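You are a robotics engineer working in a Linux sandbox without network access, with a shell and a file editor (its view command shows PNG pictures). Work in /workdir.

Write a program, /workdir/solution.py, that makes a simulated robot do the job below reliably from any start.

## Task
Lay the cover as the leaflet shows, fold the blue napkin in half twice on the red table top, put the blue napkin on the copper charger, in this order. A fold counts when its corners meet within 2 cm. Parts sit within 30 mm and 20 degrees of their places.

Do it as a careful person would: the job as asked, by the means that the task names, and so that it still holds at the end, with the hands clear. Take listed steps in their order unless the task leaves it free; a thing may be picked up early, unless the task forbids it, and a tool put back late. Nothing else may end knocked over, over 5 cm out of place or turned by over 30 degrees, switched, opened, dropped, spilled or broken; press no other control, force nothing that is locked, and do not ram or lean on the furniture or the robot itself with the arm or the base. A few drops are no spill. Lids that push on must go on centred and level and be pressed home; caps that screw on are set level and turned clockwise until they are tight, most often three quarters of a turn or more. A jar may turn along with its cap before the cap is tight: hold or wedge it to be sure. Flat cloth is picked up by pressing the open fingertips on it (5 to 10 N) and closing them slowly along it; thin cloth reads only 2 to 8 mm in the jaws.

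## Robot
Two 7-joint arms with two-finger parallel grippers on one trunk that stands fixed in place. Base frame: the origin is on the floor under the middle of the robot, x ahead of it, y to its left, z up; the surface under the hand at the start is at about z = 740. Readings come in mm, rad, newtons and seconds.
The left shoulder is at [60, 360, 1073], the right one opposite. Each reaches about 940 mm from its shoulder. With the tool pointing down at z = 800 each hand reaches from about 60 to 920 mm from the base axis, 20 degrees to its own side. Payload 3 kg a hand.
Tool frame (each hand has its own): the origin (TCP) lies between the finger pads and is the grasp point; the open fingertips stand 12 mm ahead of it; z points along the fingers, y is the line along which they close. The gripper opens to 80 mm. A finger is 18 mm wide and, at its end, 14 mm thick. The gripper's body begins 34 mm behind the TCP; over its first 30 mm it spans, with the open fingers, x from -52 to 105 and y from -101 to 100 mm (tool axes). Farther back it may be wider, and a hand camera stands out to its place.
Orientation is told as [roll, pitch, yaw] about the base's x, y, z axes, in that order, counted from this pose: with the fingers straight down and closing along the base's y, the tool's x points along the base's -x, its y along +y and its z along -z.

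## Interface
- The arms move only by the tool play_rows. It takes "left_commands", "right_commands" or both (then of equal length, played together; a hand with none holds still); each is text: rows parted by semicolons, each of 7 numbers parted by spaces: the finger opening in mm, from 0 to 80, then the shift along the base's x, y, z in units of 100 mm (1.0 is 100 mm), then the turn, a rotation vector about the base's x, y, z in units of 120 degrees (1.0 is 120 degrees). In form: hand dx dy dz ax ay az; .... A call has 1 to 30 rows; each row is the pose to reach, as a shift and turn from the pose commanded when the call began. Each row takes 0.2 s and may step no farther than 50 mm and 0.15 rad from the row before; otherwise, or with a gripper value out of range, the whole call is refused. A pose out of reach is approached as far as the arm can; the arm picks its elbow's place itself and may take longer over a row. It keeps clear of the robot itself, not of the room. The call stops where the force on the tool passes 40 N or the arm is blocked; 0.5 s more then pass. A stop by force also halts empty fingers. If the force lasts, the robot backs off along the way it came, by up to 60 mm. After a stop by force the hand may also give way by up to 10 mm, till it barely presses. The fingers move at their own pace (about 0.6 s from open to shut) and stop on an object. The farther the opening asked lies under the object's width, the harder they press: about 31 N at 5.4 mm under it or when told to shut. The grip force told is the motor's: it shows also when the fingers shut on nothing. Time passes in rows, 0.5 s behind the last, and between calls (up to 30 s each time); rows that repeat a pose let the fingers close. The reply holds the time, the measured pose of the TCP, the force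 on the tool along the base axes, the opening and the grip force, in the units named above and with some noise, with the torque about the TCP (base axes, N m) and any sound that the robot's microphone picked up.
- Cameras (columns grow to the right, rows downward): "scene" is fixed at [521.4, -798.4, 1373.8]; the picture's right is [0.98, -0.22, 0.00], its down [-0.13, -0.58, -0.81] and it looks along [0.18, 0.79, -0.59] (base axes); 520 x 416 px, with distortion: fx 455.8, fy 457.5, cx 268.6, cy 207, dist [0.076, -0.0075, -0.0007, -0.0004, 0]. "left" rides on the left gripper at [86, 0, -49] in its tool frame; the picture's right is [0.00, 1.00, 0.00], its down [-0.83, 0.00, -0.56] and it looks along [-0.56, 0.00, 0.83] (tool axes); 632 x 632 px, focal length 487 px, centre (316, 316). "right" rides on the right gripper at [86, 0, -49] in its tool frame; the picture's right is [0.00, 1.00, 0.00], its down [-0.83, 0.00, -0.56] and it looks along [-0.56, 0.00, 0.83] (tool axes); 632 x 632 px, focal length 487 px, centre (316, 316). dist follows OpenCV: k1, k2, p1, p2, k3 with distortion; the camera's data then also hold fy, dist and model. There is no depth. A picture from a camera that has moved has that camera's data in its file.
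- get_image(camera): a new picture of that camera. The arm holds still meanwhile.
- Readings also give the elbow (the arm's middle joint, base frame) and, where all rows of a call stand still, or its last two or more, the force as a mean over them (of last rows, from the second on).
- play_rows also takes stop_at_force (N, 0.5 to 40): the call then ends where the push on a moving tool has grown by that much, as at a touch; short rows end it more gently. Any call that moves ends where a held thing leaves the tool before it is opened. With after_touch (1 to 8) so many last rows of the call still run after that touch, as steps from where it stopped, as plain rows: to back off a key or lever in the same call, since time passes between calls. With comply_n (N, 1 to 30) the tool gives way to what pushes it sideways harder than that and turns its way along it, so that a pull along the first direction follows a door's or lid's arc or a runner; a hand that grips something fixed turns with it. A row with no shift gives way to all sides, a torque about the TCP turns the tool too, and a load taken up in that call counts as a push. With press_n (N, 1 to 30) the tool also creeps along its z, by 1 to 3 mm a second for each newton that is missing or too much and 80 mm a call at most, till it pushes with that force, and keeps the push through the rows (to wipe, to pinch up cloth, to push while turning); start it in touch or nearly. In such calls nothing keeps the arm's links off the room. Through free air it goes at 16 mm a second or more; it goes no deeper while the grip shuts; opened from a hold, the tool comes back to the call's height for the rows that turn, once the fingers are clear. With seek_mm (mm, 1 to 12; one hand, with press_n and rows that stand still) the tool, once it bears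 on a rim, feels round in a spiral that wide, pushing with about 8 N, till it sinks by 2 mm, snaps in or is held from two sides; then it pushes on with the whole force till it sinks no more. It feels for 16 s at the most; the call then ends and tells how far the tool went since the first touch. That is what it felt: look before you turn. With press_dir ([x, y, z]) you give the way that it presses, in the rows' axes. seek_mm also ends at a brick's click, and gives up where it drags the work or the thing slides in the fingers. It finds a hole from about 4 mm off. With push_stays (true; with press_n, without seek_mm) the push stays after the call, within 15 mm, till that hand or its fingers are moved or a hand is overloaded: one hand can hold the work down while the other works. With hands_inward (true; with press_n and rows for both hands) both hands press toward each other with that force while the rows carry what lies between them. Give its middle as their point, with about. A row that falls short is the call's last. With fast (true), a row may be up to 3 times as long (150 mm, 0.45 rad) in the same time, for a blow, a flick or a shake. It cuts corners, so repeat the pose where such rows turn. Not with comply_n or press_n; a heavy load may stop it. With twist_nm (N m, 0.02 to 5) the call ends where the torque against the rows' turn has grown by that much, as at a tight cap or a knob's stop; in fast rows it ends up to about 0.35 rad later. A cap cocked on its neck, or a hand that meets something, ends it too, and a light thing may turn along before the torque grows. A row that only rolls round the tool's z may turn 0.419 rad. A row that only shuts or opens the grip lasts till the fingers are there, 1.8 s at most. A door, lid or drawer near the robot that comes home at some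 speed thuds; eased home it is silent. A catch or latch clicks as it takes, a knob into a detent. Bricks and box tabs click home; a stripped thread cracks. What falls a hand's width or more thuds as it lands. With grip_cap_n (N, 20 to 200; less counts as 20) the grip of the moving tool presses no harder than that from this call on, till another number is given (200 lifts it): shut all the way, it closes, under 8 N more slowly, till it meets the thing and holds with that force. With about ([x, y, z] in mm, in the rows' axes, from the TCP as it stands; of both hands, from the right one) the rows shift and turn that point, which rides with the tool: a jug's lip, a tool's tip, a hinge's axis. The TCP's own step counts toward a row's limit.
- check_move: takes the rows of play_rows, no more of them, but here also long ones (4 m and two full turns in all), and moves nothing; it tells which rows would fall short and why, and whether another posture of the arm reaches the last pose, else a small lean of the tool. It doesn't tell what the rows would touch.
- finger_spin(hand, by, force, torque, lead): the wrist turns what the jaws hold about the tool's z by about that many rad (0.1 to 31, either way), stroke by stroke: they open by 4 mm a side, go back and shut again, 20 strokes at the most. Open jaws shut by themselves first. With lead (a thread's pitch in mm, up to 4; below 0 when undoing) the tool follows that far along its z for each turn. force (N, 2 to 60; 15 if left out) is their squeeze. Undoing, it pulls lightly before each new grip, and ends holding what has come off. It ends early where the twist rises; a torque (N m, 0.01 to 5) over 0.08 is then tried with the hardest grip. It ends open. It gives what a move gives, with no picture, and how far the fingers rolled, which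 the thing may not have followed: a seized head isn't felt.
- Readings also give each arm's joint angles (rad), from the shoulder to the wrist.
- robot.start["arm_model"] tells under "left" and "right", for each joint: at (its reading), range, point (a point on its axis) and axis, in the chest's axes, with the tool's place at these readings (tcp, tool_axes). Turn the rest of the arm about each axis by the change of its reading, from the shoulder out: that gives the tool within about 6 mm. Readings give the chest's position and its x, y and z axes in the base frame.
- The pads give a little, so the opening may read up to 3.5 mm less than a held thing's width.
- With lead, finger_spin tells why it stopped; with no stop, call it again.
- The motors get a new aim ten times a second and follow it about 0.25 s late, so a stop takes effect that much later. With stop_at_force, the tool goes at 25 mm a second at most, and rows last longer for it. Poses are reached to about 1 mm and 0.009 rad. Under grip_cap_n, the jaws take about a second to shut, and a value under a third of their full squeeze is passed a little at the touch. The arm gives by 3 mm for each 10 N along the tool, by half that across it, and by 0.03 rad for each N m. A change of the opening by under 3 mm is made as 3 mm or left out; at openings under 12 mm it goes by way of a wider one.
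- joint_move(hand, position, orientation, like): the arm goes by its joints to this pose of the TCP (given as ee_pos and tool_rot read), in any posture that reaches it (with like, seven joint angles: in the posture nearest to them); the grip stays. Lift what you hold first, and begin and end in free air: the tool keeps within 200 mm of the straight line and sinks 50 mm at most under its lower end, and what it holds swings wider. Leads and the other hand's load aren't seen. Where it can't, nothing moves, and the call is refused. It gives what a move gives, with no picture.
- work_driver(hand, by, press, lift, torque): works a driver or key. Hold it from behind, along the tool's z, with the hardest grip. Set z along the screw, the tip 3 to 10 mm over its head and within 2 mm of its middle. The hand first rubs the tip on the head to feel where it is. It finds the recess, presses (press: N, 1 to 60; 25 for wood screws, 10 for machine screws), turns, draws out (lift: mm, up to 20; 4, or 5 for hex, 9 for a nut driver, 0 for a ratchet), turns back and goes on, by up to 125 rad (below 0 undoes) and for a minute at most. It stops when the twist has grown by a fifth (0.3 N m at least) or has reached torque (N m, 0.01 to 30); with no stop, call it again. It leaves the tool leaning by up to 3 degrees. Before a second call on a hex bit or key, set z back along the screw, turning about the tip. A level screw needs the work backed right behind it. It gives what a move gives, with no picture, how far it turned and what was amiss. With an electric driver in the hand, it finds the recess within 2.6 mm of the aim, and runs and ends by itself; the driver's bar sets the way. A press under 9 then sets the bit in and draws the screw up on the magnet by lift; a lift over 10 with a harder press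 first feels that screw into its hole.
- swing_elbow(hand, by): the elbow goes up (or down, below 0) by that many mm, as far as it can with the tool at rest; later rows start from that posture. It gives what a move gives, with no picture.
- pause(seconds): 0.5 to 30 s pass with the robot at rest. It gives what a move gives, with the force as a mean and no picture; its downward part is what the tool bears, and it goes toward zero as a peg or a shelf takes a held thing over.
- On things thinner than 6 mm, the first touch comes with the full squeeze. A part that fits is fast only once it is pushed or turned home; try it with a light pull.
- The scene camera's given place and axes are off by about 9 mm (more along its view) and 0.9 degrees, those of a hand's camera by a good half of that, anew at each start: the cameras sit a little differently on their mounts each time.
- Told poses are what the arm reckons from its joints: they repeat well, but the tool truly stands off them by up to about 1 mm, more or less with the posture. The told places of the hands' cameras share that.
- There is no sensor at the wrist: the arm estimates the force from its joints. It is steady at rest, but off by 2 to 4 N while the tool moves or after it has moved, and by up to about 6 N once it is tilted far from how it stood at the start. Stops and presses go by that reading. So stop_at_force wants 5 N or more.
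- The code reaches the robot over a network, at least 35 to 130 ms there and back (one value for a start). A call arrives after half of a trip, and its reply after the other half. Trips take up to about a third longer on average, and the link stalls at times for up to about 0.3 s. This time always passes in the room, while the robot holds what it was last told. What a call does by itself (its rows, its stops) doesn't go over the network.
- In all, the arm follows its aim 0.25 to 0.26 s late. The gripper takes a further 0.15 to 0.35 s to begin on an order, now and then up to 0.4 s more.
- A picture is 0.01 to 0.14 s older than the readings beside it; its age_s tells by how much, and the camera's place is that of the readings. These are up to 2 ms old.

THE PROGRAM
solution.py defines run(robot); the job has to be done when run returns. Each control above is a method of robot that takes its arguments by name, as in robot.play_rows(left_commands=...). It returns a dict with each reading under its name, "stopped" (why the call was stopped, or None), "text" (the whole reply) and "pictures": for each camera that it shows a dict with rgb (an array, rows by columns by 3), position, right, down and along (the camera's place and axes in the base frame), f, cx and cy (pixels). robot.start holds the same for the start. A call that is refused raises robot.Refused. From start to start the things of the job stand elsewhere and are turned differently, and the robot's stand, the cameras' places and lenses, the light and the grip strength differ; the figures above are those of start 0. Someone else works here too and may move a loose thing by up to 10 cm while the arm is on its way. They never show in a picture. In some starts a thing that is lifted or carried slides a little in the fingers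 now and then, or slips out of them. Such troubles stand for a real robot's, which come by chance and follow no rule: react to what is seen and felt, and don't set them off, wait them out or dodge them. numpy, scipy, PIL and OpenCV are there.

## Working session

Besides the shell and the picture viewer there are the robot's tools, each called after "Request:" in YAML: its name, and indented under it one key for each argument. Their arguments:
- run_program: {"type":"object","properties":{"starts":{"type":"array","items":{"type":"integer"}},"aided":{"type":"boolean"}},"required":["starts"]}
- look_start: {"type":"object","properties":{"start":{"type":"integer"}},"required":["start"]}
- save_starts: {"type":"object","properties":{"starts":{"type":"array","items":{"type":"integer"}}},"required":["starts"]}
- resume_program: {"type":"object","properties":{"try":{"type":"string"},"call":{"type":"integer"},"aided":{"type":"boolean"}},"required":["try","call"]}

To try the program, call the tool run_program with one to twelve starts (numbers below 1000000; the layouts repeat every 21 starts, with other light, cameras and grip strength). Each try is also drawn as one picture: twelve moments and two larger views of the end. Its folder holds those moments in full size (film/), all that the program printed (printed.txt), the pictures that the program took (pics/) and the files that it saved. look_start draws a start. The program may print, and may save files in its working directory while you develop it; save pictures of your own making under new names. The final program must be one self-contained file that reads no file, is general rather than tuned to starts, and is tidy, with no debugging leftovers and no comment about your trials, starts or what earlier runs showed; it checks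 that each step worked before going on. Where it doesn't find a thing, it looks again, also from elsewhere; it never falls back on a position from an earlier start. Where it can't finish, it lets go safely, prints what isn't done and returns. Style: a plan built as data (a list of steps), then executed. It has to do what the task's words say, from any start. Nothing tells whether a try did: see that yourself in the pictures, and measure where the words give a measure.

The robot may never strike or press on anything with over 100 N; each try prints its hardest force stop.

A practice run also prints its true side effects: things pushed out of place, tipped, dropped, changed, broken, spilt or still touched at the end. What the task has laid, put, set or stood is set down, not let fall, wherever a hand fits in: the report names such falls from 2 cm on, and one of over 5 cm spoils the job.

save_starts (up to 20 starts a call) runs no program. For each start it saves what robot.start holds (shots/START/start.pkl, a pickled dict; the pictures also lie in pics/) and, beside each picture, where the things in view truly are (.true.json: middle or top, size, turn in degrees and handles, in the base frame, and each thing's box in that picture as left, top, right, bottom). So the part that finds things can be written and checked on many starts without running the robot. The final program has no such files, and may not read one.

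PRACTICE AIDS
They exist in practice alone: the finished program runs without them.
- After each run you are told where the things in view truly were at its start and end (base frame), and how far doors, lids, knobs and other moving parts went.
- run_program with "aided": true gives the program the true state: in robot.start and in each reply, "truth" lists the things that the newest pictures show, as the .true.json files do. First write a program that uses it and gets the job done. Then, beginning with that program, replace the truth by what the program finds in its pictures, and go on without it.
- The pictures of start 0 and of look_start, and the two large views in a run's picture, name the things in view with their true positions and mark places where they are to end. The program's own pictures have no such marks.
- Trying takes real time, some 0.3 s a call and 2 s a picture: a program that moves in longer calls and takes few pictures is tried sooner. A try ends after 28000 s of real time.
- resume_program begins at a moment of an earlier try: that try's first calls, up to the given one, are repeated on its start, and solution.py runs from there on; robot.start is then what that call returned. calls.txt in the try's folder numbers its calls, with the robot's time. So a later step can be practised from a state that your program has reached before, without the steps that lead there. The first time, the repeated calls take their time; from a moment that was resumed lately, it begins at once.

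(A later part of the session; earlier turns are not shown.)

Request:
run_program:
  starts: [9001,9002,9003,9004,9005,9006,9007,9008,9009,9010,9011,9012]

```text
start 9001: the program ran to its end; ended at 720 s after 357 calls; force stops 0; side effects: none; picture: runs/094_start9001/film.png
truly, at the start (base frame, mm): dessert fork middle [850.0, 287.0, 746.0], turned -96.0 degrees; dessert spoon middle [761.0, 247.0, 747.0], turned -101.0 degrees; blue shot glass middle [680.0, 106.0, 774.0], turned -60.0 degrees; pink favour box middle [670.0, -462.0, 761.0], turned -80.0 degrees; gold tea light middle [842.0, -21.0, 755.0], turned -86.0 degrees; blue napkin middle [588.0, 220.0, 758.0], its own corners [[619.0, 304.0, 742.0], [673.0, 174.0, 741.0], [638.0, 104.0, 741.0], [505.0, 228.0, 741.0]], 29% lying open; red table top top [810.0, 0.0, 740.0], turned -90.0 degrees; cover charger top [650.0, -170.0, 745.0], turned -90.0 degrees; copper charger middle [650.0, -170.0, 747.0], turned -90.0 degrees; leaflet middle [996.0, 26.0, 873.0], turned -86.0 degrees
truly, at the end (base frame, mm): dessert fork middle [629.0, 14.0, 746.0], turned -1.0 degrees; dessert spoon middle [627.0, -361.0, 747.0], turned 0.0 degrees; blue shot glass middle [798.0, -311.0, 774.0], turned -31.0 degrees; pink favour box middle [806.0, -41.0, 761.0], turned -90.0 degrees; gold tea light middle [842.0, -171.0, 755.0], turned -101.0 degrees; blue napkin middle [649.0, -167.0, 747.0], its own corners [[562.0, -241.0, 748.0], [560.0, -237.0, 747.0], [557.0, -234.0, 750.0], [564.0, -238.0, 750.0]], 26% lying open; red table top top [810.0, 0.0, 740.0], turned -90.0 degrees; cover charger top [649.0, -170.0, 745.0], turned -90.0 degrees
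DONE []

start 9002: the program ran to its end; ended at 825 s after 389 calls; force stops 1, the hardest at 40 N; side effects: none; picture: runs/094_start9002/film.png
truly, at the start (base frame, mm): dessert fork middle [823.0, 237.0, 746.0], turned -71.0 degrees; dessert spoon middle [727.0, 195.0, 747.0], turned -85.0 degrees; blue shot glass middle [734.0, 9.0, 774.0], turned -78.0 degrees; pink favour box middle [896.0, -381.0, 761.0], turned -64.0 degrees; gold tea light middle [732.0, -69.0, 755.0], turned -70.0 degrees; blue napkin middle [588.0, 120.0, 758.0], its own corners [[619.0, 204.0, 742.0], [673.0, 74.0, 741.0], [638.0, 4.0, 741.0], [505.0, 128.0, 741.0]], 29% lying open; red table top top [810.0, -100.0, 740.0], turned -90.0 degrees; cover charger top [650.0, -270.0, 745.0], turned -90.0 degrees; copper charger middle [650.0, -270.0, 747.0], turned -90.0 degrees
truly, at the end (base frame, mm): dessert fork middle [628.0, -87.0, 746.0], turned 0.0 degrees; dessert spoon middle [630.0, -459.0, 747.0], turned 0.0 degrees; blue shot glass middle [797.0, -409.0, 774.0], turned -107.0 degrees; pink favour box middle [803.0, -142.0, 761.0], turned -89.0 degrees; gold tea light middle [843.0, -271.0, 755.0], turned -135.0 degrees; blue napkin middle [646.0, -262.0, 747.0], its own corners [[562.0, -340.0, 747.0], [560.0, -337.0, 747.0], [560.0, -337.0, 751.0], [563.0, -338.0, 751.0]], 26% lying open; red table top top [810.0, -100.0, 740.0], turned -90.0 degrees; cover charger top [643.0, -267.0, 745.0], turned -88.0 degrees; copper charger middle [643.0, -267.0, 747.0], turned -88.0 degrees
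DONE []

start 9003: the program ran to its end; ended at 717 s after 311 calls; force stops 0; side effects: cover glass is still touched; picture: runs/094_start9003/film.png
truly, at the start (base frame, mm): dessert fork middle [820.0, 270.0, 746.0], turned -93.0 degrees; dessert spoon middle [899.0, 374.0, 747.0], turned -91.0 degrees; blue shot glass middle [742.0, 152.0, 774.0], turned -56.0 degrees; pink favour box middle [687.0, -308.0, 761.0], turned -95.0 degrees; gold tea light middle [821.0, 135.0, 755.0], turned -104.0 degrees; blue napkin middle [588.0, 320.0, 758.0], its own corners [[619.0, 404.0, 742.0], [673.0, 274.0, 741.0], [638.0, 204.0, 741.0], [505.0, 328.0, 741.0]], 29% lying open; red table top top [810.0, 100.0, 740.0], turned -90.0 degrees; cover charger top [650.0, -70.0, 745.0], turned -90.0 degrees; copper charger middle [650.0, -70.0, 747.0], turned -90.0 degrees
truly, at the end (base frame, mm): dessert fork middle [632.0, 115.0, 746.0], turned 0.0 degrees; dessert spoon middle [632.0, -259.0, 747.0], turned 0.0 degrees; blue shot glass middle [428.0, -429.0, 1013.0], turned -107.0 degrees; pink favour box middle [625.0, -381.0, 761.0], turned -99.0 degrees; gold tea light middle [821.0, 135.0, 755.0], turned -104.0 degrees; blue napkin middle [588.0, 320.0, 758.0], its own corners [[619.0, 404.0, 742.0], [673.0, 274.0, 741.0], [638.0, 204.0, 741.0], [505.0, 328.0, 741.0]], 29% lying open; red table top top [810.0, 100.0, 740.0], turned -90.0 degrees; cover charger top [650.0, -70.0, 745.0], turned -90.0 degrees; copper charger middle [650.0, -70.0, 747.0], turned -90.0 degrees; leaflet middle [1028.0, -43.0, 873.0], turned -92.0 degrees
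UNDONE ['3@523 no way to bring the glass to its place', '3@717 no way to bring the glass to its place']

start 9004: the program ran to its end; ended at 773 s after 405 calls; force stops 0; side effects: none; picture: runs/094_start9004/film.png
truly, at the start (base frame, mm): dessert fork middle [817.0, 240.0, 746.0], turned -72.0 degrees; dessert spoon middle [730.0, 327.0, 747.0], turned -83.0 degrees; blue shot glass middle [734.0, 144.0, 774.0], turned -102.0 degrees; pink favour box middle [872.0, -389.0, 761.0], turned -56.0 degrees; gold tea light middle [762.0, 44.0, 755.0], turned -113.0 degrees; blue napkin middle [588.0, 220.0, 758.0], its own corners [[619.0, 305.0, 742.0], [673.0, 174.0, 741.0], [638.0, 104.0, 741.0], [505.0, 228.0, 741.0]], 29% lying open; red table top top [810.0, 0.0, 740.0], turned -90.0 degrees; cover charger top [650.0, -170.0, 745.0], turned -90.0 degrees; copper charger middle [650.0, -170.0, 747.0], turned -90.0 degrees
truly, at the end (base frame, mm): dessert fork middle [629.0, 13.0, 746.0], turned -1.0 degrees; dessert spoon middle [627.0, -359.0, 747.0], turned -1.0 degrees; blue shot glass middle [798.0, -313.0, 774.0], turned -103.0 degrees; pink favour box middle [808.0, -44.0, 761.0], turned 0.0 degrees; gold tea light middle [843.0, -174.0, 755.0], turned -129.0 degrees; blue napkin middle [652.0, -161.0, 747.0], its own corners [[729.0, -246.0, 753.0], [730.0, -241.0, 752.0], [731.0, -242.0, 748.0], [731.0, -243.0, 749.0]], 26% lying open; cover charger top [643.0, -167.0, 745.0], turned -88.0 degrees
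DONE ['11@660 the arms find no way to the charger']

start 9005: the program ran to its end; ended at 720 s after 337 calls; force stops 0; side effects: none; picture: runs/094_start9005/film.png
truly, at the start (base frame, mm): dessert fork middle [882.0, 181.0, 746.0], turned -104.0 degrees; dessert spoon middle [756.0, 203.0, 747.0], turned -93.0 degrees; blue shot glass middle [702.0, 33.0, 774.0], turned -123.0 degrees; pink favour box middle [801.0, -474.0, 761.0], turned -84.0 degrees; gold tea light middle [785.0, -49.0, 755.0], turned -119.0 degrees; blue napkin middle [588.0, 120.0, 758.0], its own corners [[619.0, 204.0, 742.0], [673.0, 74.0, 741.0], [638.0, 4.0, 741.0], [505.0, 128.0, 741.0]], 29% lying open; red table top top [810.0, -100.0, 740.0], turned -90.0 degrees; cover charger top [650.0, -270.0, 745.0], turned -90.0 degrees; copper charger middle [650.0, -270.0, 747.0], turned -90.0 degrees
truly, at the end (base frame, mm): dessert fork middle [630.0, -86.0, 746.0], turned 0.0 degrees; dessert spoon middle [627.0, -459.0, 747.0], turned 0.0 degrees; blue shot glass middle [799.0, -411.0, 774.0], turned -139.0 degrees; pink favour box middle [812.0, -142.0, 761.0], turned -180.0 degrees; gold tea light middle [843.0, -271.0, 755.0], turned -134.0 degrees; blue napkin middle [651.0, -266.0, 747.0], its own corners [[563.0, -341.0, 748.0], [564.0, -338.0, 746.0], [565.0, -336.0, 751.0], [566.0, -337.0, 751.0]], 26% lying open; red table top top [810.0, -100.0, 740.0], turned -90.0 degrees; cover charger top [648.0, -270.0, 745.0], turned -90.0 degrees; copper charger middle [648.0, -270.0, 747.0], turned -90.0 degrees
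DONE []

start 9006: the program ran to its end; ended at 724 s after 355 calls; force stops 0; side effects: none; picture: runs/094_start9006/film.png
truly, at the start (base frame, mm): dessert fork middle [851.0, 292.0, 746.0], turned -96.0 degrees; dessert spoon middle [746.0, 280.0, 747.0], turned -112.0 degrees; blue shot glass middle [709.0, 80.0, 774.0], turned -62.0 degrees; pink favour box middle [845.0, -295.0, 761.0], turned -75.0 degrees; gold tea light middle [864.0, -77.0, 755.0], turned -85.0 degrees; blue napkin middle [588.0, 220.0, 758.0], its own corners [[619.0, 305.0, 742.0], [673.0, 174.0, 741.0], [638.0, 104.0, 741.0], [505.0, 228.0, 741.0]], 29% lying open; red table top top [810.0, 0.0, 740.0], turned -90.0 degrees; cover charger top [650.0, -170.0, 745.0], turned -90.0 degrees; copper charger middle [650.0, -170.0, 747.0], turned -90.0 degrees
truly, at the end (base frame, mm): dessert fork middle [628.0, 12.0, 746.0], turned 0.0 degrees; dessert spoon middle [627.0, -362.0, 747.0], turned -1.0 degrees; blue shot glass middle [797.0, -310.0, 774.0], turned -92.0 degrees; pink favour box middle [808.0, -41.0, 761.0], turned -90.0 degrees; gold tea light middle [842.0, -172.0, 755.0], turned 154.0 degrees; blue napkin middle [648.0, -163.0, 747.0], its own corners [[562.0, -239.0, 747.0], [561.0, -235.0, 746.0], [559.0, -234.0, 750.0], [565.0, -236.0, 750.0]], 26% lying open; red table top top [810.0, 0.0, 740.0], turned -90.0 degrees; cover charger top [645.0, -168.0, 745.0], turned -89.0 degrees
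DONE []

start 9007: the program ran to its end; ended at 731 s after 347 calls; force stops 0; side effects: none; picture: runs/094_start9007/film.png
truly, at the start (base frame, mm): dessert fork middle [845.0, 333.0, 746.0], turned -72.0 degrees; dessert spoon middle [725.0, 281.0, 747.0], turned -84.0 degrees; blue shot glass middle [820.0, 122.0, 774.0], turned -116.0 degrees; pink favour box middle [777.0, -384.0, 761.0], turned -53.0 degrees; gold tea light middle [701.0, 106.0, 755.0], turned -86.0 degrees; blue napkin middle [588.0, 220.0, 758.0], its own corners [[619.0, 304.0, 742.0], [673.0, 174.0, 741.0], [638.0, 104.0, 741.0], [505.0, 228.0, 741.0]], 29% lying open; red table top top [810.0, 0.0, 740.0], turned -90.0 degrees; cover charger top [650.0, -170.0, 745.0], turned -90.0 degrees; copper charger middle [650.0, -170.0, 747.0], turned -90.0 degrees; leaflet middle [968.0, -25.0, 873.0], turned -90.0 degrees
truly, at the end (base frame, mm): dessert fork middle [628.0, 14.0, 746.0], turned 1.0 degrees; dessert spoon middle [627.0, -363.0, 747.0], turned 0.0 degrees; blue shot glass middle [796.0, -310.0, 774.0], turned -177.0 degrees; pink favour box middle [803.0, -40.0, 761.0], turned -90.0 degrees; gold tea light middle [842.0, -170.0, 755.0], turned -116.0 degrees; blue napkin middle [652.0, -166.0, 748.0], its own corners [[562.0, -239.0, 748.0], [563.0, -236.0, 747.0], [564.0, -236.0, 751.0], [566.0, -236.0, 750.0]], 26% lying open; red table top top [810.0, 0.0, 740.0], turned -90.0 degrees; cover charger top [650.0, -170.0, 745.0], turned -90.0 degrees
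DONE []

start 9008: the program ran to its end; ended at 849 s after 429 calls; force stops 0; side effects: none; picture: runs/094_start9008/film.png
truly, at the start (base frame, mm): dessert fork middle [919.0, 310.0, 746.0], turned -71.0 degrees; dessert spoon middle [759.0, 304.0, 747.0], turned -84.0 degrees; blue shot glass middle [730.0, 100.0, 774.0], turned -95.0 degrees; pink favour box middle [806.0, -434.0, 761.0], turned -113.0 degrees; gold tea light middle [809.0, 76.0, 755.0], turned -112.0 degrees; blue napkin middle [588.0, 220.0, 758.0], its own corners [[619.0, 304.0, 742.0], [673.0, 174.0, 741.0], [638.0, 104.0, 741.0], [505.0, 228.0, 741.0]], 29% lying open; red table top top [810.0, 0.0, 740.0], turned -90.0 degrees; cover charger top [650.0, -170.0, 745.0], turned -90.0 degrees; copper charger middle [650.0, -170.0, 747.0], turned -90.0 degrees
truly, at the end (base frame, mm): dessert fork middle [630.0, 12.0, 746.0], turned 0.0 degrees; dessert spoon middle [628.0, -363.0, 747.0], turned 0.0 degrees; blue shot glass middle [798.0, -311.0, 774.0], turned -112.0 degrees; pink favour box middle [808.0, -41.0, 761.0], turned -179.0 degrees; gold tea light middle [844.0, -171.0, 755.0], turned 129.0 degrees; blue napkin middle [654.0, -164.0, 747.0], its own corners [[728.0, -251.0, 753.0], [728.0, -246.0, 753.0], [730.0, -248.0, 747.0], [730.0, -248.0, 748.0]], 26% lying open; cover charger top [648.0, -169.0, 745.0], turned -89.0 degrees
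DONE ['11@739 the arms find no way to the charger']

start 9009: the program ran to its end; ended at 718 s after 342 calls; force stops 0; side effects: none; picture: runs/094_start9009/film.png
truly, at the start (base frame, mm): dessert fork middle [831.0, 275.0, 746.0], turned -92.0 degrees; dessert spoon middle [764.0, 339.0, 747.0], turned -94.0 degrees; blue shot glass middle [736.0, 136.0, 774.0], turned -62.0 degrees; pink favour box middle [856.0, -436.0, 761.0], turned -82.0 degrees; gold tea light middle [813.0, 103.0, 755.0], turned -95.0 degrees; blue napkin middle [588.0, 220.0, 758.0], its own corners [[619.0, 304.0, 742.0], [673.0, 174.0, 741.0], [638.0, 104.0, 741.0], [505.0, 228.0, 741.0]], 29% lying open; red table top top [810.0, 0.0, 740.0], turned -90.0 degrees; cover charger top [650.0, -170.0, 745.0], turned -90.0 degrees; copper charger middle [650.0, -170.0, 747.0], turned -90.0 degrees
truly, at the end (base frame, mm): dessert fork middle [628.0, 13.0, 746.0], turned 0.0 degrees; dessert spoon middle [628.0, -358.0, 747.0], turned 0.0 degrees; blue shot glass middle [798.0, -311.0, 774.0], turned -78.0 degrees; pink favour box middle [807.0, -41.0, 761.0], turned -180.0 degrees; gold tea light middle [842.0, -169.0, 755.0], turned 176.0 degrees; blue napkin middle [645.0, -166.0, 747.0], its own corners [[558.0, -242.0, 748.0], [556.0, -237.0, 747.0], [557.0, -236.0, 751.0], [560.0, -237.0, 751.0]], 26% lying open; cover charger top [646.0, -170.0, 745.0], turned -90.0 degrees
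DONE []

start 9010: the program ran to its end; ended at 711 s after 341 calls; force stops 1, the hardest at 40 N; side effects: none; picture: runs/094_start9010/film.png
truly, at the start (base frame, mm): dessert fork middle [843.0, 246.0, 746.0], turned -92.0 degrees; dessert spoon middle [742.0, 292.0, 747.0], turned -111.0 degrees; blue shot glass middle [712.0, 145.0, 774.0], turned -82.0 degrees; pink favour box middle [890.0, -281.0, 761.0], turned -88.0 degrees; gold tea light middle [766.0, 45.0, 755.0], turned -119.0 degrees; blue napkin middle [588.0, 220.0, 758.0], its own corners [[619.0, 304.0, 742.0], [673.0, 174.0, 741.0], [638.0, 104.0, 741.0], [505.0, 228.0, 741.0]], 29% lying open; red table top top [810.0, 0.0, 740.0], turned -90.0 degrees; cover charger top [650.0, -170.0, 745.0], turned -90.0 degrees; copper charger middle [650.0, -170.0, 747.0], turned -90.0 degrees; leaflet middle [1038.0, -25.0, 873.0], turned -95.0 degrees
truly, at the end (base frame, mm): dessert fork middle [630.0, 12.0, 746.0], turned 0.0 degrees; dessert spoon middle [627.0, -363.0, 747.0], turned 0.0 degrees; blue shot glass middle [797.0, -309.0, 774.0], turned -80.0 degrees; pink favour box middle [804.0, -40.0, 761.0], turned -90.0 degrees; gold tea light middle [842.0, -170.0, 755.0], turned -149.0 degrees; blue napkin middle [646.0, -168.0, 747.0], its own corners [[557.0, -240.0, 748.0], [556.0, -238.0, 747.0], [555.0, -237.0, 751.0], [559.0, -237.0, 750.0]], 26% lying open; red table top top [810.0, 0.0, 740.0], turned -90.0 degrees; cover charger top [645.0, -172.0, 745.0], turned -91.0 degrees
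DONE ['10@562 the hands did not get there (stopped in row 3 (right hand): the force ']

start 9011: the program ran to its end; ended at 772 s after 409 calls; force stops 0; side effects: none; picture: runs/094_start9011/film.png
truly, at the start (base frame, mm): dessert fork middle [859.0, 298.0, 746.0], turned -75.0 degrees; dessert spoon middle [742.0, 292.0, 747.0], turned -87.0 degrees; blue shot glass middle [748.0, 29.0, 774.0], turned -87.0 degrees; pink favour box middle [903.0, -400.0, 761.0], turned -60.0 degrees; gold tea light middle [810.0, 65.0, 755.0], turned -94.0 degrees; blue napkin middle [588.0, 220.0, 758.0], its own corners [[619.0, 304.0, 742.0], [673.0, 174.0, 741.0], [638.0, 104.0, 741.0], [505.0, 228.0, 741.0]], 29% lying open; red table top top [810.0, 0.0, 740.0], turned -90.0 degrees; cover charger top [650.0, -170.0, 745.0], turned -90.0 degrees; copper charger middle [650.0, -170.0, 747.0], turned -90.0 degrees
truly, at the end (base frame, mm): dessert fork middle [629.0, 13.0, 746.0], turned 1.0 degrees; dessert spoon middle [628.0, -363.0, 747.0], turned 0.0 degrees; blue shot glass middle [798.0, -311.0, 774.0], turned -103.0 degrees; pink favour box middle [805.0, -41.0, 761.0], turned -90.0 degrees; gold tea light middle [845.0, -171.0, 755.0], turned 147.0 degrees; blue napkin middle [659.0, -165.0, 747.0], its own corners [[730.0, -253.0, 752.0], [731.0, -251.0, 752.0], [736.0, -248.0, 748.0], [734.0, -249.0, 748.0]], 26% lying open; red table top top [810.0, 0.0, 740.0], turned -90.0 degrees; cover charger top [650.0, -170.0, 745.0], turned -90.0 degrees
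DONE ['11@669 the arms find no way to the charger']

start 9012: the program ran to its end; ended at 696 s after 343 calls; force stops 0; side effects: none; picture: runs/094_start9012/film.png
truly, at the start (base frame, mm): dessert fork middle [827.0, 272.0, 746.0], turned -92.0 degrees; dessert spoon middle [762.0, 301.0, 747.0], turned -85.0 degrees; blue shot glass middle [733.0, 30.0, 774.0], turned -76.0 degrees; pink favour box middle [939.0, -376.0, 761.0], turned -44.0 degrees; gold tea light middle [699.0, 106.0, 755.0], turned -110.0 degrees; blue napkin middle [588.0, 220.0, 758.0], its own corners [[619.0, 304.0, 742.0], [673.0, 174.0, 741.0], [638.0, 104.0, 741.0], [505.0, 228.0, 741.0]], 29% lying open; red table top top [810.0, 0.0, 740.0], turned -90.0 degrees; cover charger top [650.0, -170.0, 745.0], turned -90.0 degrees; copper charger middle [650.0, -170.0, 747.0], turned -90.0 degrees
truly, at the end (base frame, mm): dessert fork middle [630.0, 14.0, 746.0], turned 0.0 degrees; dessert spoon middle [626.0, -362.0, 747.0], turned 0.0 degrees; blue shot glass middle [798.0, -310.0, 774.0], turned -94.0 degrees; pink favour box middle [806.0, -48.0, 761.0], turned -4.0 degrees; gold tea light middle [842.0, -171.0, 755.0], turned -140.0 degrees; blue napkin middle [648.0, -161.0, 748.0], its own corners [[564.0, -239.0, 747.0], [563.0, -236.0, 746.0], [562.0, -234.0, 750.0], [564.0, -235.0, 750.0]], 26% lying open; red table top top [810.0, 0.0, 740.0], turned -90.0 degrees; cover charger top [646.0, -167.0, 745.0], turned -88.0 degrees
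DONE []
```

```bash
cd /workdir; cat runs/094_start9003/log.txt | cut -c1-300; for r in 9004 9008 9011; do echo $r; grep -A28 "== 11" runs/094_start$r/log.txt | cut -c1-230 | head -32; done; grep -A12 "== 10" runs/094_start9010/log.txt | cut -c1-300;  grep STOP runs/094_start9002/log.txt | cut -c1-400
```

```text
== 0 look the table over  call 0 T 0
== 1 lay the fork  call 41 T 59
  74 fork left c60 [822, 269, -93]->[631, 115, 0] lift [46, 46, 76, 84, 84, 84]
== 2 lay the spoon  call 58 T 100
  114 pull spoon Spot(xy=array([902., 375.]), yaw=np.float64(-90.21538307326261)) [909, 385, 758, 0, 20, -179] [834, 384, 758, 0, 20, -179]
  141 spoon left c178 [826, 366, -62]->[630, -258, 0] lift [18, 18, 18, 48, 77, 86, 86, 41, 32, 32, 32, 32, 60]
   STOP 156.5 stopped in row 7 (left hand): the held thing left the tool; the commanded pose is now the measured one [] {'left': ([824, 308, 775, 0, -20, -55], [612, -258, 815, 0, -20, 0], [371, 382, 1171])}
moving the spoon: the left hand did not get there (stopped in row 7 (left hand): the held thing left the tool; the commanded pose is now the measured one)
  166 spoon left c178 [859, 347, -58]->[630, -258, 0] lift [18, 18, 36, 48, 86, 86, 32, 32, 32, 32, 32, 32]
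== 3 lay the glass  call 99 T 203
  211 glass right c101 [744, 154, 0]->[799, -209, 0] lift [68, 68, 18, 18, 18, 53, 53, 18]
   STOP 221.1 stopped in row 4 (right hand): the held thing left the tool; the commanded pose is now the measured one [] {'right': ([743, 155, 853, 0, -25, 45], [744, 154, 854, 0, -25, 45], [348, -214, 1122])}
moving the glass: the right hand did not get there (stopped in row 4 (right hand): the held thing left the tool; the commanded pose is now the measured one)
  340 glass right c261 [909, -109, 0]->[799, -209, 0] lift [81, 18, 18, 18, 18, 18]
moving the glass: the fingers met something on the way down
lay the glass: no way to bring the glass to its place
== 3 lay the glass  call 231 T 523
lay the glass: no way to bring the glass to its place
9004
== 11 put the napkin on the charger  call 297 T 608
  look 622 [[34, 413], [36, 246], [205, 252], [202, 416]] size 169 166 turn 1 miss [1, 5, 3, 2] fill 0.99
  drag [-52, -54]
    end [-19, 416] expected [-18, 413]
    end [-21, 251] expected [-18, 246]
  scoop [[-19, 392], [-21, 268]]
   widths [3.2, 3.1] True
   can False [[140, 332, 1388], [216, -243, 1335]] left hand would fall short: row 6, 7, 8, 9, 10, 11 (row 6: the arm would meet the other arm; short by 38.0 mm and 0.07 rad; no clear posture reaches the last pose from here; it do
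   can False [[140, 332, 1388], [216, -243, 1335]] left hand would fall short: row 8 (row 8: the arm would meet the other arm; short by 22.0 mm and 0.017 rad; no clear posture reaches the last pose from here; it does with the tool
   can False [[140, 332, 1388], [216, -243, 1335]] left hand would fall short: row 5, 6, 7, 8, 14 (row 5: the arm would meet the other arm; short by 15.0 mm and 0.035 rad; no clear posture reaches the last pose from here; it does 
   can False [[140, 332, 1388], [216, -243, 1335]] left hand would fall short: row 5, 6, 7, 8, 9, 10, 11 (row 5: the arm would meet the other arm; short by 4.0 mm and 0.0 rad; no clear posture reaches the last pose from here; it d
   can True [[140, 332, 1388], [216, -243, 1335]] 
   STOP 656.3 fell short ['left hand out of reach, approached as far as the arm can: row 15 (row 15: the arm would meet the other arm; short by 9.0 mm and 0.0 rad)'] {'left': ([649, -21, 946, 26, -24, -102], [743, -120, 944, 32, -
   can False [[176, 150, 1295], [213, -323, 1359]] left hand would fall short: row 1 (row 1: the arm would meet the other arm; short by 10.0 mm and 0.052 rad; another posture of the arm reaches the last pose)
   can False [[176, 150, 1295], [213, -323, 1359]] left hand would fall short: row 1 (row 1: the arm would meet the other arm; short by 9.0 mm and 0.035 rad; another posture of the arm reaches the last pose)
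   can False [[176, 150, 1295], [213, -323, 1359]] left hand would fall short: row 3, 4, 5, 6, 7, 8, 9, 10, 11, 12 (row 3: the arm would meet the other arm; short by 25.0 mm and 0.017 rad; another posture of the arm reaches the la
   can True [[176, 150, 1295], [213, -323, 1359]] 
   STOP 659.2 stopped in row 3 (left hand): the arm was blocked (arm near the other arm); the commanded pose is now the measured one [] {'left': ([638, -15, 946, 25, -25, -98], [732, -102, 944, 32, -27, -90], [170, 156, 1303]), 'r
   can False [[171, 156, 1303], [216, -338, 1359]] left hand would fall short: row 7, 8 (row 7: the arm would meet the other arm; short by 41.0 mm and 0.0 rad; another posture of the arm reaches the last pose)
   can False [[171, 156, 1303], [216, -338, 1359]] left hand would fall short: row 6, 8 (row 6: the arm would meet the other arm; short by 35.0 mm and 0.035 rad; another posture of the arm reaches the last pose)
   can False [[171, 156, 1303], [216, -338, 1359]] left hand would fall short: row 8 (row 8: the arm would meet the other arm; short by 34.0 mm and 0.0 rad; another posture of the arm reaches the last pose)
   can False [[171, 156, 1303], [216, -338, 1359]] left hand would fall short: row 1, 2, 3, 4, 5, 6, 7, 8 (row 1: the arm would meet the other arm; short by 9.0 mm and 0.07 rad; another posture of the arm reaches the last pose)
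   can False [[171, 156, 1303], [216, -338, 1359]] left hand would fall short: row 4 (row 4: the arm would meet the other arm; short by 12.0 mm and 0.017 rad; another posture of the arm reaches the last pose)
   can False [[171, 156, 1303], [216, -338, 1359]] left hand would fall short: row 1, 2, 3, 4, 5, 6, 7, 8, 9 (row 1: the arm would meet the other arm; short by 8.0 mm and 0.07 rad; another posture of the arm reaches the last pose)
put the napkin on the charger: the arms find no way to the charger
  let go [[305, 455], [305, 330]] [3.2, 3.1]
== 11 put the napkin on the charger  call 362 T 688
  look 699 [[196, 476], [202, 309], [370, 314], [363, 484]] size 168 168 turn 2 miss [2, 2, 8, 1] fill 0.97
  drag [-214, -220]
    end [-21, 479] expected [-18, 476]
    end [-28, 316] expected [-18, 309]
  drag [3, 10]
9008
== 11 put the napkin on the charger  call 332 T 693
  look 707 [[34, 423], [35, 255], [202, 257], [202, 424]] size 168 167 turn 0 miss [3, 4, 2, 3] fill 0.99
  drag [-52, -53]
    end [-19, 421] expected [-18, 423]
    end [-17, 260] expected [-18, 255]
  scoop [[-19, 397], [-17, 277]]
   widths [3.6, 3.1] True
   can False [[141, 341, 1389], [233, -257, 1330]] left hand would fall short: row 6, 7, 8, 9, 10, 11 (row 6: the arm would meet the other arm; short by 26.0 mm and 0.035 rad; no clear posture reaches the last pose from here; it d
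   can False [[141, 341, 1389], [233, -257, 1330]] left hand would fall short: row 9, 10, 11, 12, 13, 17 (row 9: the arm would meet the other arm; short by 31.0 mm and 0.035 rad; no clear posture reaches the last pose from here; i
   can False [[141, 341, 1389], [233, -257, 1330]] left hand would fall short: row 5, 6, 7, 8, 9, 12 (row 5: the arm would meet the other arm; short by 25.0 mm and 0.035 rad; no clear posture reaches the last pose from here; it do
   can False [[141, 341, 1389], [233, -257, 1330]] left hand would fall short: row 6, 7, 8, 9, 10, 11 (row 6: the arm would meet the other arm; short by 22.0 mm and 0.035 rad; no clear posture reaches the last pose from here; it d
   can False [[141, 341, 1389], [233, -257, 1330]] left hand would fall short: row 9, 10, 11, 12, 13, 17 (row 9: the arm would meet the other arm; short by 38.0 mm and 0.035 rad; no clear posture reaches the last pose from here; i
   can False [[141, 341, 1389], [233, -257, 1330]] left hand would fall short: row 5, 6, 7, 8, 9, 10, 12 (row 5: the arm would meet the other arm; short by 5.0 mm and 0.017 rad; no clear posture reaches the last pose from here; it
   can False [[141, 341, 1389], [233, -257, 1330]] left hand would fall short: row 6, 7, 8, 9, 10, 11, 12 (row 6: the arm would meet the other arm; short by 4.0 mm and 0.0 rad; no clear posture reaches the last pose from here; it 
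   can False [[141, 341, 1389], [233, -257, 1330]] left hand would fall short: row 9, 10, 11, 12, 13, 15, 16, 17 (row 9: the arm would meet the other arm; short by 22.0 mm and 0.017 rad; no clear posture reaches the last pose from
   can False [[141, 341, 1389], [233, -257, 1330]] left hand would fall short: row 6, 7, 16 (row 6: the arm would meet the other arm; short by 38.0 mm and 0.07 rad; no clear posture reaches the last pose from here; it does with th
   can False [[141, 341, 1389], [233, -257, 1330]] left hand would fall short: row 9, 15 (row 9: the arm would meet the other arm; short by 22.0 mm and 0.017 rad; no clear posture reaches the last pose from here; it does with the 
   can False [[141, 341, 1389], [233, -257, 1330]] left hand would fall short: row 10, 13 (row 10: the arm would meet the other arm; short by 4.0 mm and 0.0 rad; no clear posture reaches the last pose from here; it does with the t
   can False [[141, 341, 1389], [233, -257, 1330]] left hand would fall short: row 16 (row 16: the arm would meet the other arm; short by 11.0 mm and 0.017 rad; no clear posture reaches the last pose from here; it does with the to
   can False [[141, 341, 1389], [233, -257, 1330]] left hand would fall short: row 6, 7, 8, 9, 10, 11, 12, 13, 14, 15, 16, 17 (row 6: the arm would meet the other arm; short by 25.0 mm and 0.035 rad; no clear posture reaches the l
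   can False [[141, 341, 1389], [233, -257, 1330]] left hand would fall short: row 9, 10, 11, 12, 13, 14 (row 9: the arm would meet the other arm; short by 23.0 mm and 0.017 rad; no clear posture reaches the last pose from here; i
   can False [[141, 341, 1389], [233, -257, 1330]] left hand would fall short: row 5, 15 (row 5: the arm would meet the other arm; short by 14.0 mm and 0.017 rad; no clear posture reaches the last pose from here; it does with the 
put the napkin on the charger: the arms find no way to the charger
  let go [[305, 453], [305, 332]] [3.0, 3.1]
== 11 put the napkin on the charger  call 394 T 769
  look 781 [[200, 476], [201, 309], [370, 312], [368, 480]] size 169 167 turn 1 miss [2, 5, 4, 2] fill 0.98
  drag [-218, -219]
    end [-17, 478] expected [-18, 476]
    end [-19, 314] expected [-18, 309]
  scoop [[-17, 454], [-19, 331]]
   widths [2.5, 2.9] True
   can True [[141, 430, 1381], [227, -212, 1311]] 
9011
== 11 put the napkin on the charger  call 310 T 620
  look 634 [[33, 425], [33, 260], [200, 260], [201, 426]] size 168 166 turn -0 miss [2, 2, 3, 2] fill 0.99
  drag [-51, -51]
    end [-18, 424] expected [-18, 425]
    end [-19, 261] expected [-18, 260]
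  scoop [[-18, 400], [-19, 278]]
   widths [3.8, 3.1] True
   can False [[135, 309, 1387], [221, -241, 1331]] left hand would fall short: row 5, 6, 7, 8, 9, 10, 11 (row 5: the arm would meet the other arm; short by 8.0 mm and 0.017 rad; no clear posture reaches the last pose from here; it
   can False [[135, 309, 1387], [221, -241, 1331]] left hand would fall short: row 8, 9, 10, 11, 12, 13, 14, 15, 16, 17 (row 8: the arm would meet the other arm; short by 35.0 mm and 0.035 rad; no clear posture reaches the last po
   can False [[135, 309, 1387], [221, -241, 1331]] left hand would fall short: row 5, 6, 7, 8, 9, 14 (row 5: the arm would meet the other arm; short by 16.0 mm and 0.035 rad; no clear posture reaches the last pose from here; it do
   can False [[135, 309, 1387], [221, -241, 1331]] left hand would fall short: row 6, 7, 8, 9, 10, 11, 12 (row 6: the arm would meet the other arm; short by 39.0 mm and 0.07 rad; no clear posture reaches the last pose from here; i
   can True [[135, 309, 1387], [221, -241, 1331]] 
   STOP 668.4 fell short ['left hand out of reach, approached as far as the arm can: row 15 (row 15: the arm would meet the other arm; short by 8.0 mm and 0.0 rad)'] {'left': ([650, -21, 944, 25, -25, -101], [744, -118, 944, 32, -
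   can False [[176, 148, 1293], [215, -325, 1358]] left hand would fall short: row 1 (row 1: the arm would meet the other arm; short by 10.0 mm and 0.052 rad; another posture of the arm reaches the last pose)
   can False [[176, 148, 1293], [215, -325, 1358]] left hand would fall short: row 1 (row 1: the arm would meet the other arm; short by 9.0 mm and 0.035 rad; another posture of the arm reaches the last pose)
   can False [[176, 148, 1293], [215, -325, 1358]] left hand would fall short: row 3, 4, 5, 6, 7, 8, 9, 10, 11, 12 (row 3: the arm would meet the other arm; short by 22.0 mm and 0.017 rad; another posture of the arm reaches the la
   can False [[176, 148, 1293], [215, -325, 1358]] left hand would fall short: row 1 (row 1: the arm would meet the other arm; short by 10.0 mm and 0.052 rad; another posture of the arm reaches the last pose)
   can False [[176, 148, 1293], [215, -325, 1358]] left hand would fall short: row 7, 8 (row 7: the arm would meet the other arm; short by 41.0 mm and 0.0 rad; another posture of the arm reaches the last pose)
   can False [[176, 148, 1293], [215, -325, 1358]] left hand would fall short: row 4, 7 (row 4: the arm would meet the other arm; short by 34.0 mm and 0.035 rad; another posture of the arm reaches the last pose)
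   can False [[176, 148, 1293], [215, -325, 1358]] left hand would fall short: row 1, 8 (row 1: the arm would meet the other arm; short by 7.0 mm and 0.035 rad; another posture of the arm reaches the last pose)
   can False [[176, 148, 1293], [215, -325, 1358]] left hand would fall short: row 1, 2, 3 (row 1: the arm would meet the other arm; short by 13.0 mm and 0.07 rad; another posture of the arm reaches the last pose)
   can False [[176, 148, 1293], [215, -325, 1358]] left hand would fall short: row 3 (row 3: the arm would meet the other arm; short by 31.0 mm and 0.035 rad; another posture of the arm reaches the last pose)
   can False [[176, 148, 1293], [215, -325, 1358]] left hand would fall short: row 1, 2, 3, 4, 5, 6, 7, 8 (row 1: the arm would meet the other arm; short by 11.0 mm and 0.07 rad; another posture of the arm reaches the last pose)
put the napkin on the charger: the arms find no way to the charger
  let go [[305, 455], [305, 330]] [3.6, 3.1]
== 11 put the napkin on the charger  call 374 T 697
  look 709 [[203, 483], [199, 317], [372, 315], [371, 484]] size 170 168 turn -0 miss [2, 4, 6, 3] fill 0.98
  drag [-221, -217]
    end [-19, 479] expected [-18, 483]
    end [-19, 318] expected [-18, 317]
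  scoop [[-19, 455], [-19, 335]]
   widths [2.5, 3.0] True
== 10 turn its open side to the edge  call 269 T 547
  look 548 [[19, 438], [15, 270], [183, 267], [188, 433]] size 169 167 turn -2 miss [2, 3, 3, 3] fill 0.98
   STOP 562.2 stopped in row 3 (right hand): the force on the tool passed its limit at 40 N (the readings are from after the stop); the commanded pose is now the measured one [] {'left': ([570, 279, 753, 0, 0, -92], [654, 204, 753, 0, 0, -152], [300, 443, 1278]), 'right': ([535, 84, 753, 0, 0, 88], 
turn its open side to the edge: the hands did not get there (stopped in row 3 (right hand): the force on the tool passed its limit at 40 N (the readings are from after the stop); the commanded pose is now the measured one)
== 10 turn its open side to the edge  call 281 T 574
  look 576 [[19, 439], [15, 270], [183, 266], [188, 433]] size 169 167 turn -2 miss [2, 2, 3, 2] fill 0.98
  look 605 [[0, 371], [95, 233], [233, 327], [138, 467]] size 168 168 turn 34 miss [2, 2, 3, 3] fill 0.99
  look 632 [[35, 427], [33, 261], [201, 259], [204, 426]] size 169 167 turn -1 miss [2, 2, 3, 3] fill 0.99
== 11 put the napkin on the charger  call 305 T 632
  look 646 [[34, 427], [32, 261], [201, 259], [203, 426]] size 169 166 turn -1 miss [2, 2, 3, 3] fill 0.98
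  drag [-52, -50]
    end [-18, 425] expected [-18, 427]
    end [-17, 262] expected [-18, 261]
  scoop [[-18, 401], [-17, 279]]
   widths [3.5, 3.1] True
   can True [[141, 358, 1389], [251, -274, 1324]] 
  open [[150, 69], [140, -53]] [3.1, 3.1] [[24, -19, -95], [-24, -19, 85]]
   STOP 289.1 stopped in row 3 (right hand): the held thing left the tool; the commanded pose is now the measured one [] {'right': ([512, -21, 800, 0, 0, 60], [513, -21, 800, 0, 0, 60], [292, -299, 1294])}
   STOP 335.0 stopped in row 3 (right hand): the held thing left the tool; the commanded pose is now the measured one [] {'right': ([515, -21, 800, 0, 0, 60], [515, -21, 800, 0, 0, 60], [297, -306, 1291])}
   STOP 338.9 stopped in row 1 (right hand): the force on the tool passed its limit at 40 N (the readings are from after the stop); the commanded pose is now the measured one [] {'right': ([514, -21, 782, 0, 0, 60], [515, -21, 782, 0, 0, 60], [305, -302, 1281])}
   STOP 382.2 stopped in row 3 (right hand): the held thing left the tool; the commanded pose is now the measured one [] {'right': ([529, -29, 800, 0, 0, 60], [529, -29, 800, 0, 0, 60], [304, -315, 1285])}
```

View /workdir/runs/094_start9003/film.png

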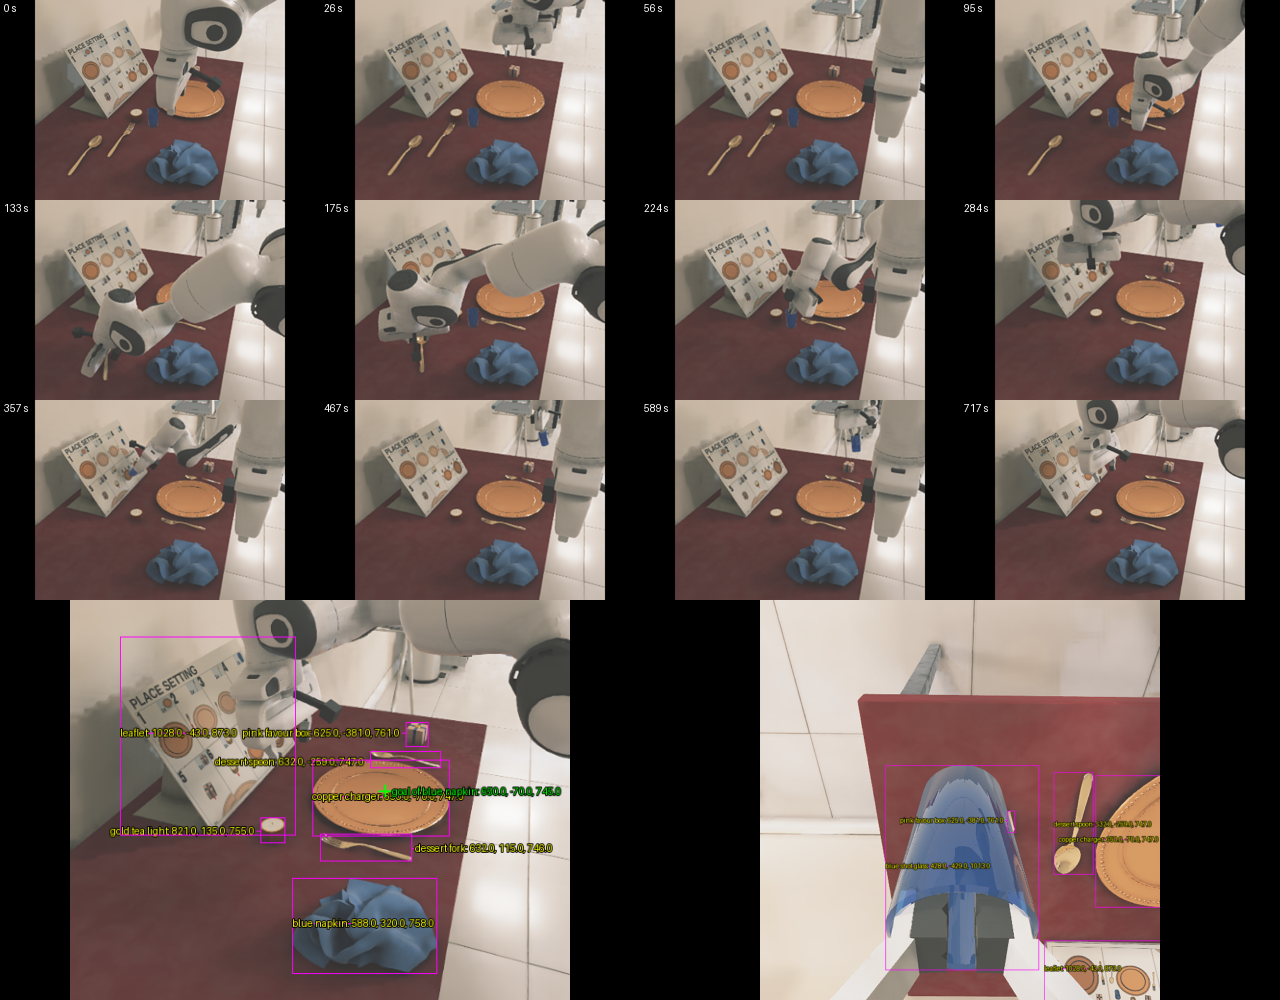

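```bash
cd /workdir; sed -n 103,118p runs/094_start9003/calls.txt | cut -c1-260; grep -E "^(10[4-9]|11[0-5]) " runs/094_start9003/q.txt | cut -c1-220; sed -n 1,60p runs/094_start9002/log.txt | cut -c1-200 | grep -v look
```

```text
103 210.9 s get_image
104 214.9 s play_rows
105 215.0 s get_image
106 218.2 s play_rows
107 219.9 s play_rows
108 221.1 s play_rows
109 224.0 s play_rows
110 225.2 s play_rows
111 230.8 s play_rows
112 232.0 s play_rows
113 236.4 s play_rows
114 239.0 s play_rows
115 239.1 s get_image
116 241.9 s play_rows
117 242.0 s get_image
118 247.2 s play_rows
104 215 ([429, 430, 1050, 0, 0, 0], [-0.1, -0.5, -0.1, 2.6, -0.1, 1.0, -0.1]) ([744, 155, 851, 0, -25, 45], [0.4, 1.2, 0.5, 1.0, -0.6, 0.6, 0.1]) 
106 218 ([429, 430, 1050, 0, 0, 0], [-0.1, -0.5, -0.1, 2.6, -0.1, 1.0, -0.1]) ([744, 154, 785, 0, -25, 45], [0.4, 1.3, 0.5, 0.9, -0.6, 0.6, 0.0]) 
107 220 ([429, 430, 1050, 0, 0, 0], [-0.1, -0.5, -0.1, 2.6, -0.1, 1.0, -0.1]) ([744, 155, 786, 0, -25, 45], [0.4, 1.3, 0.5, 0.9, -0.6, 0.6, 0.0]) 
108 221 ([429, 430, 1050, 0, 0, 0], [-0.1, -0.5, -0.1, 2.6, -0.1, 1.0, -0.1]) ([743, 155, 853, 0, -25, 45], [0.3, 1.2, 0.5, 1.0, -0.6, 0.6, 0.1]) stopped in row 4 (right hand):
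109 224 ([429, 430, 1050, 0, 0, 0], [-0.1, -0.5, -0.1, 2.6, -0.1, 1.0, -0.1]) ([744, 155, 807, 0, -25, 45], [0.4, 1.3, 0.5, 0.9, -0.6, 0.6, 0.1]) stopped in row 11 (right hand)
110 225 ([430, 430, 1050, 0, 0, 0], [-0.1, -0.5, -0.1, 2.6, -0.1, 1.0, -0.1]) ([743, 155, 807, 0, -25, 45], [0.4, 1.3, 0.5, 0.9, -0.6, 0.6, 0.1]) stopped in row 3 (right hand):
111 231 ([429, 430, 1050, 0, 0, 0], [-0.1, -0.5, -0.1, 2.6, -0.1, 1.0, -0.1]) ([743, 155, 807, 0, -25, 45], [0.4, 1.3, 0.5, 0.9, -0.6, 0.6, 0.1]) 
112 232 ([430, 430, 1050, 0, 0, 0], [-0.1, -0.5, -0.1, 2.6, -0.1, 1.0, -0.1]) ([744, 155, 851, 0, -25, 45], [0.4, 1.2, 0.5, 1.0, -0.6, 0.6, 0.1]) 
113 236 ([430, 430, 1050, 0, 0, 0], [-0.1, -0.5, -0.1, 2.6, -0.1, 1.0, -0.1]) ([430, -430, 1050, 0, 0, 0], [-0.5, -0.5, 0.3, 2.6, 0.2, 1.0, -0.3]) 
114 239 ([690, 164, 1030, 0, 15, -10], [0.2, 0.6, 0.1, 1.3, -0.0, 1.5, 0.1]) ([430, -430, 1050, 0, 0, 0], [-0.5, -0.5, 0.3, 2.6, 0.2, 1.0, -0.3]) 
== 1 lay the fork  call 37 T 57
  68 tea light right c72 [735, -69, 0]->[510, -20, 0] lift [18, 18, 18, 18, 18]
  100 fork left c63 [823, 235, -71]->[630, -87, 0] lift [18, 18, 32, 32, 84, 84, 46, 18]
== 2 lay the spoon  call 67 T 122
  137 spoon left c56 [729, 193, -84]->[530, 260, 60] lift [18, 18, 26, 26, 26, 18, 18]
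  164 spoon right c49 [532, 257, 59]->[631, -460, 0] lift [58, 58, 58, 58, 58, 48, 32, 32, 32, 32, 32, 32, 32]
== 3 lay the glass  call 99 T 194
  202 glass right c41 [736, 9, 0]->[799, -410, 0] lift [18, 18, 18, 18, 18, 53, 53, 53]
== 4 lay the favour box  call 115 T 229
  238 favour box right c139 [900, -381, 26]->[809, -141, 0] lift [18, 18, 20, 18, 18]
== 5 lay the tea light  call 131 T 270
  278 tea light right c55 [513, -21, 0]->[844, -270, 0] lift [42, 42, 43, 43, 43, 43, 43, 43]
   STOP 289.1 stopped in row 3 (right hand): the held thing left the tool; the commanded pose is now the measured one [] {'right': ([512, -21, 800, 0, 0, 60], [513, -21, 800, 0, 0, 60], [292, -299, 12
moving the tea light: the right hand did not get there (stopped in row 3 (right hand): the held thing left the tool; the commanded pose is now the measured one)
  324 tea light right c55 [515, -21, 0]->[844, -270, 0] lift [42, 42, 43, 43, 43, 43, 43, 43]
   STOP 335.0 stopped in row 3 (right hand): the held thing left the tool; the commanded pose is now the measured one [] {'right': ([515, -21, 800, 0, 0, 60], [515, -21, 800, 0, 0, 60], [297, -306, 12
moving the tea light: the right hand did not get there (stopped in row 3 (right hand): the held thing left the tool; the commanded pose is now the measured one)
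   STOP 338.9 stopped in row 1 (right hand): the force on the tool passed its limit at 40 N (the readings are from after the stop); the commanded pose is now the measured one [] {'right': ([514, -21, 
  372 tea light right c55 [529, -29, 0]->[844, -270, 0] lift [42, 42, 43, 43, 43, 43, 43]
   STOP 382.2 stopped in row 3 (right hand): the held thing left the tool; the commanded pose is now the measured one [] {'right': ([529, -29, 800, 0, 0, 60], [529, -29, 800, 0, 0, 60], [304, -315, 12
moving the tea light: the right hand did not get there (stopped in row 3 (right hand): the held thing left the tool; the commanded pose is now the measured one)
  415 tea light right c56 [539, -33, 0]->[844, -270, 0] lift [46, 43, 43, 43, 43, 43, 43]
== 6 spread the napkin  call 205 T 442
  corners left [([219, 342], 164, 95, [40, 40], 0.07), ([187, 276], 140, 81, [30, 75], 0.01), ([218, 403], -166, 70, [16, 30], 0.05), ([95, 274], 44, 86, [16, 75], 0.16), ([227, 418], 121, 72, [16, 22
  corners left [([324, 371], -165, 94, [30, 75], 0.03), ([252, 445], 167, 94, [22, 22], 0.12), ([182, 243], 122, 84, [55, 55], 0.01)]
  pinch left True [288, 369, -121] 1.9 0.0
  corners right [([178, 236], 115, 86, [75, 75], 0.01)]
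  pinch right True [156, 264, 71] 2.3 0.0
  take_corners True area 0.27
  taut 292 [[100, 539], [100, 246]]
  forces [-0.8, 0.4] [1.1, 1.2, 0.7, 0.9, 1.5, 3.8, -0.1]
  let go [[305, 534], [305, 256]] [1.9, 2.3]
== 7 check the cover before folding  call 258 T 545
== 8 fold the napkin in half  call 262 T 552
  drag [-37, -39]
    end [-18, 567] expected [-18, 567]
    end [-12, 240] expected [-18, 239]
  scoop [[-18, 539], [-12, 268]]
   widths [1.9, 1.9] True
  taut 280 [[80, 543], [80, 264]]
  forces [-1.4, -0.1] [-0.1, 0.5, 0.9, 0.9, 1.1, 3.5, 0.5]
    end [314, 370] expected [323, 362]
    end [-13, 376] expected [-10, 362]
  let go [[293, 392], [13, 389]] [1.5, 1.5]
== 9 fold it in half again  call 300 T 638
    end [-20, 533] expected [-20, 531]
    end [-16, 370] expected [-18, 368]
  scoop [[-20, 508], [-16, 387]]
   widths [2.3, 2.3] True
    end [190, 531] expected [190, 531]
    end [191, 369] expected [190, 364]
    end [186, 531] expected [190, 531]
    end [187, 369] expected [190, 364]
  open [[155, 508], [159, 387]] [2.3, 2.3] [[-15, -16, -88], [15, -16, 92]]
```

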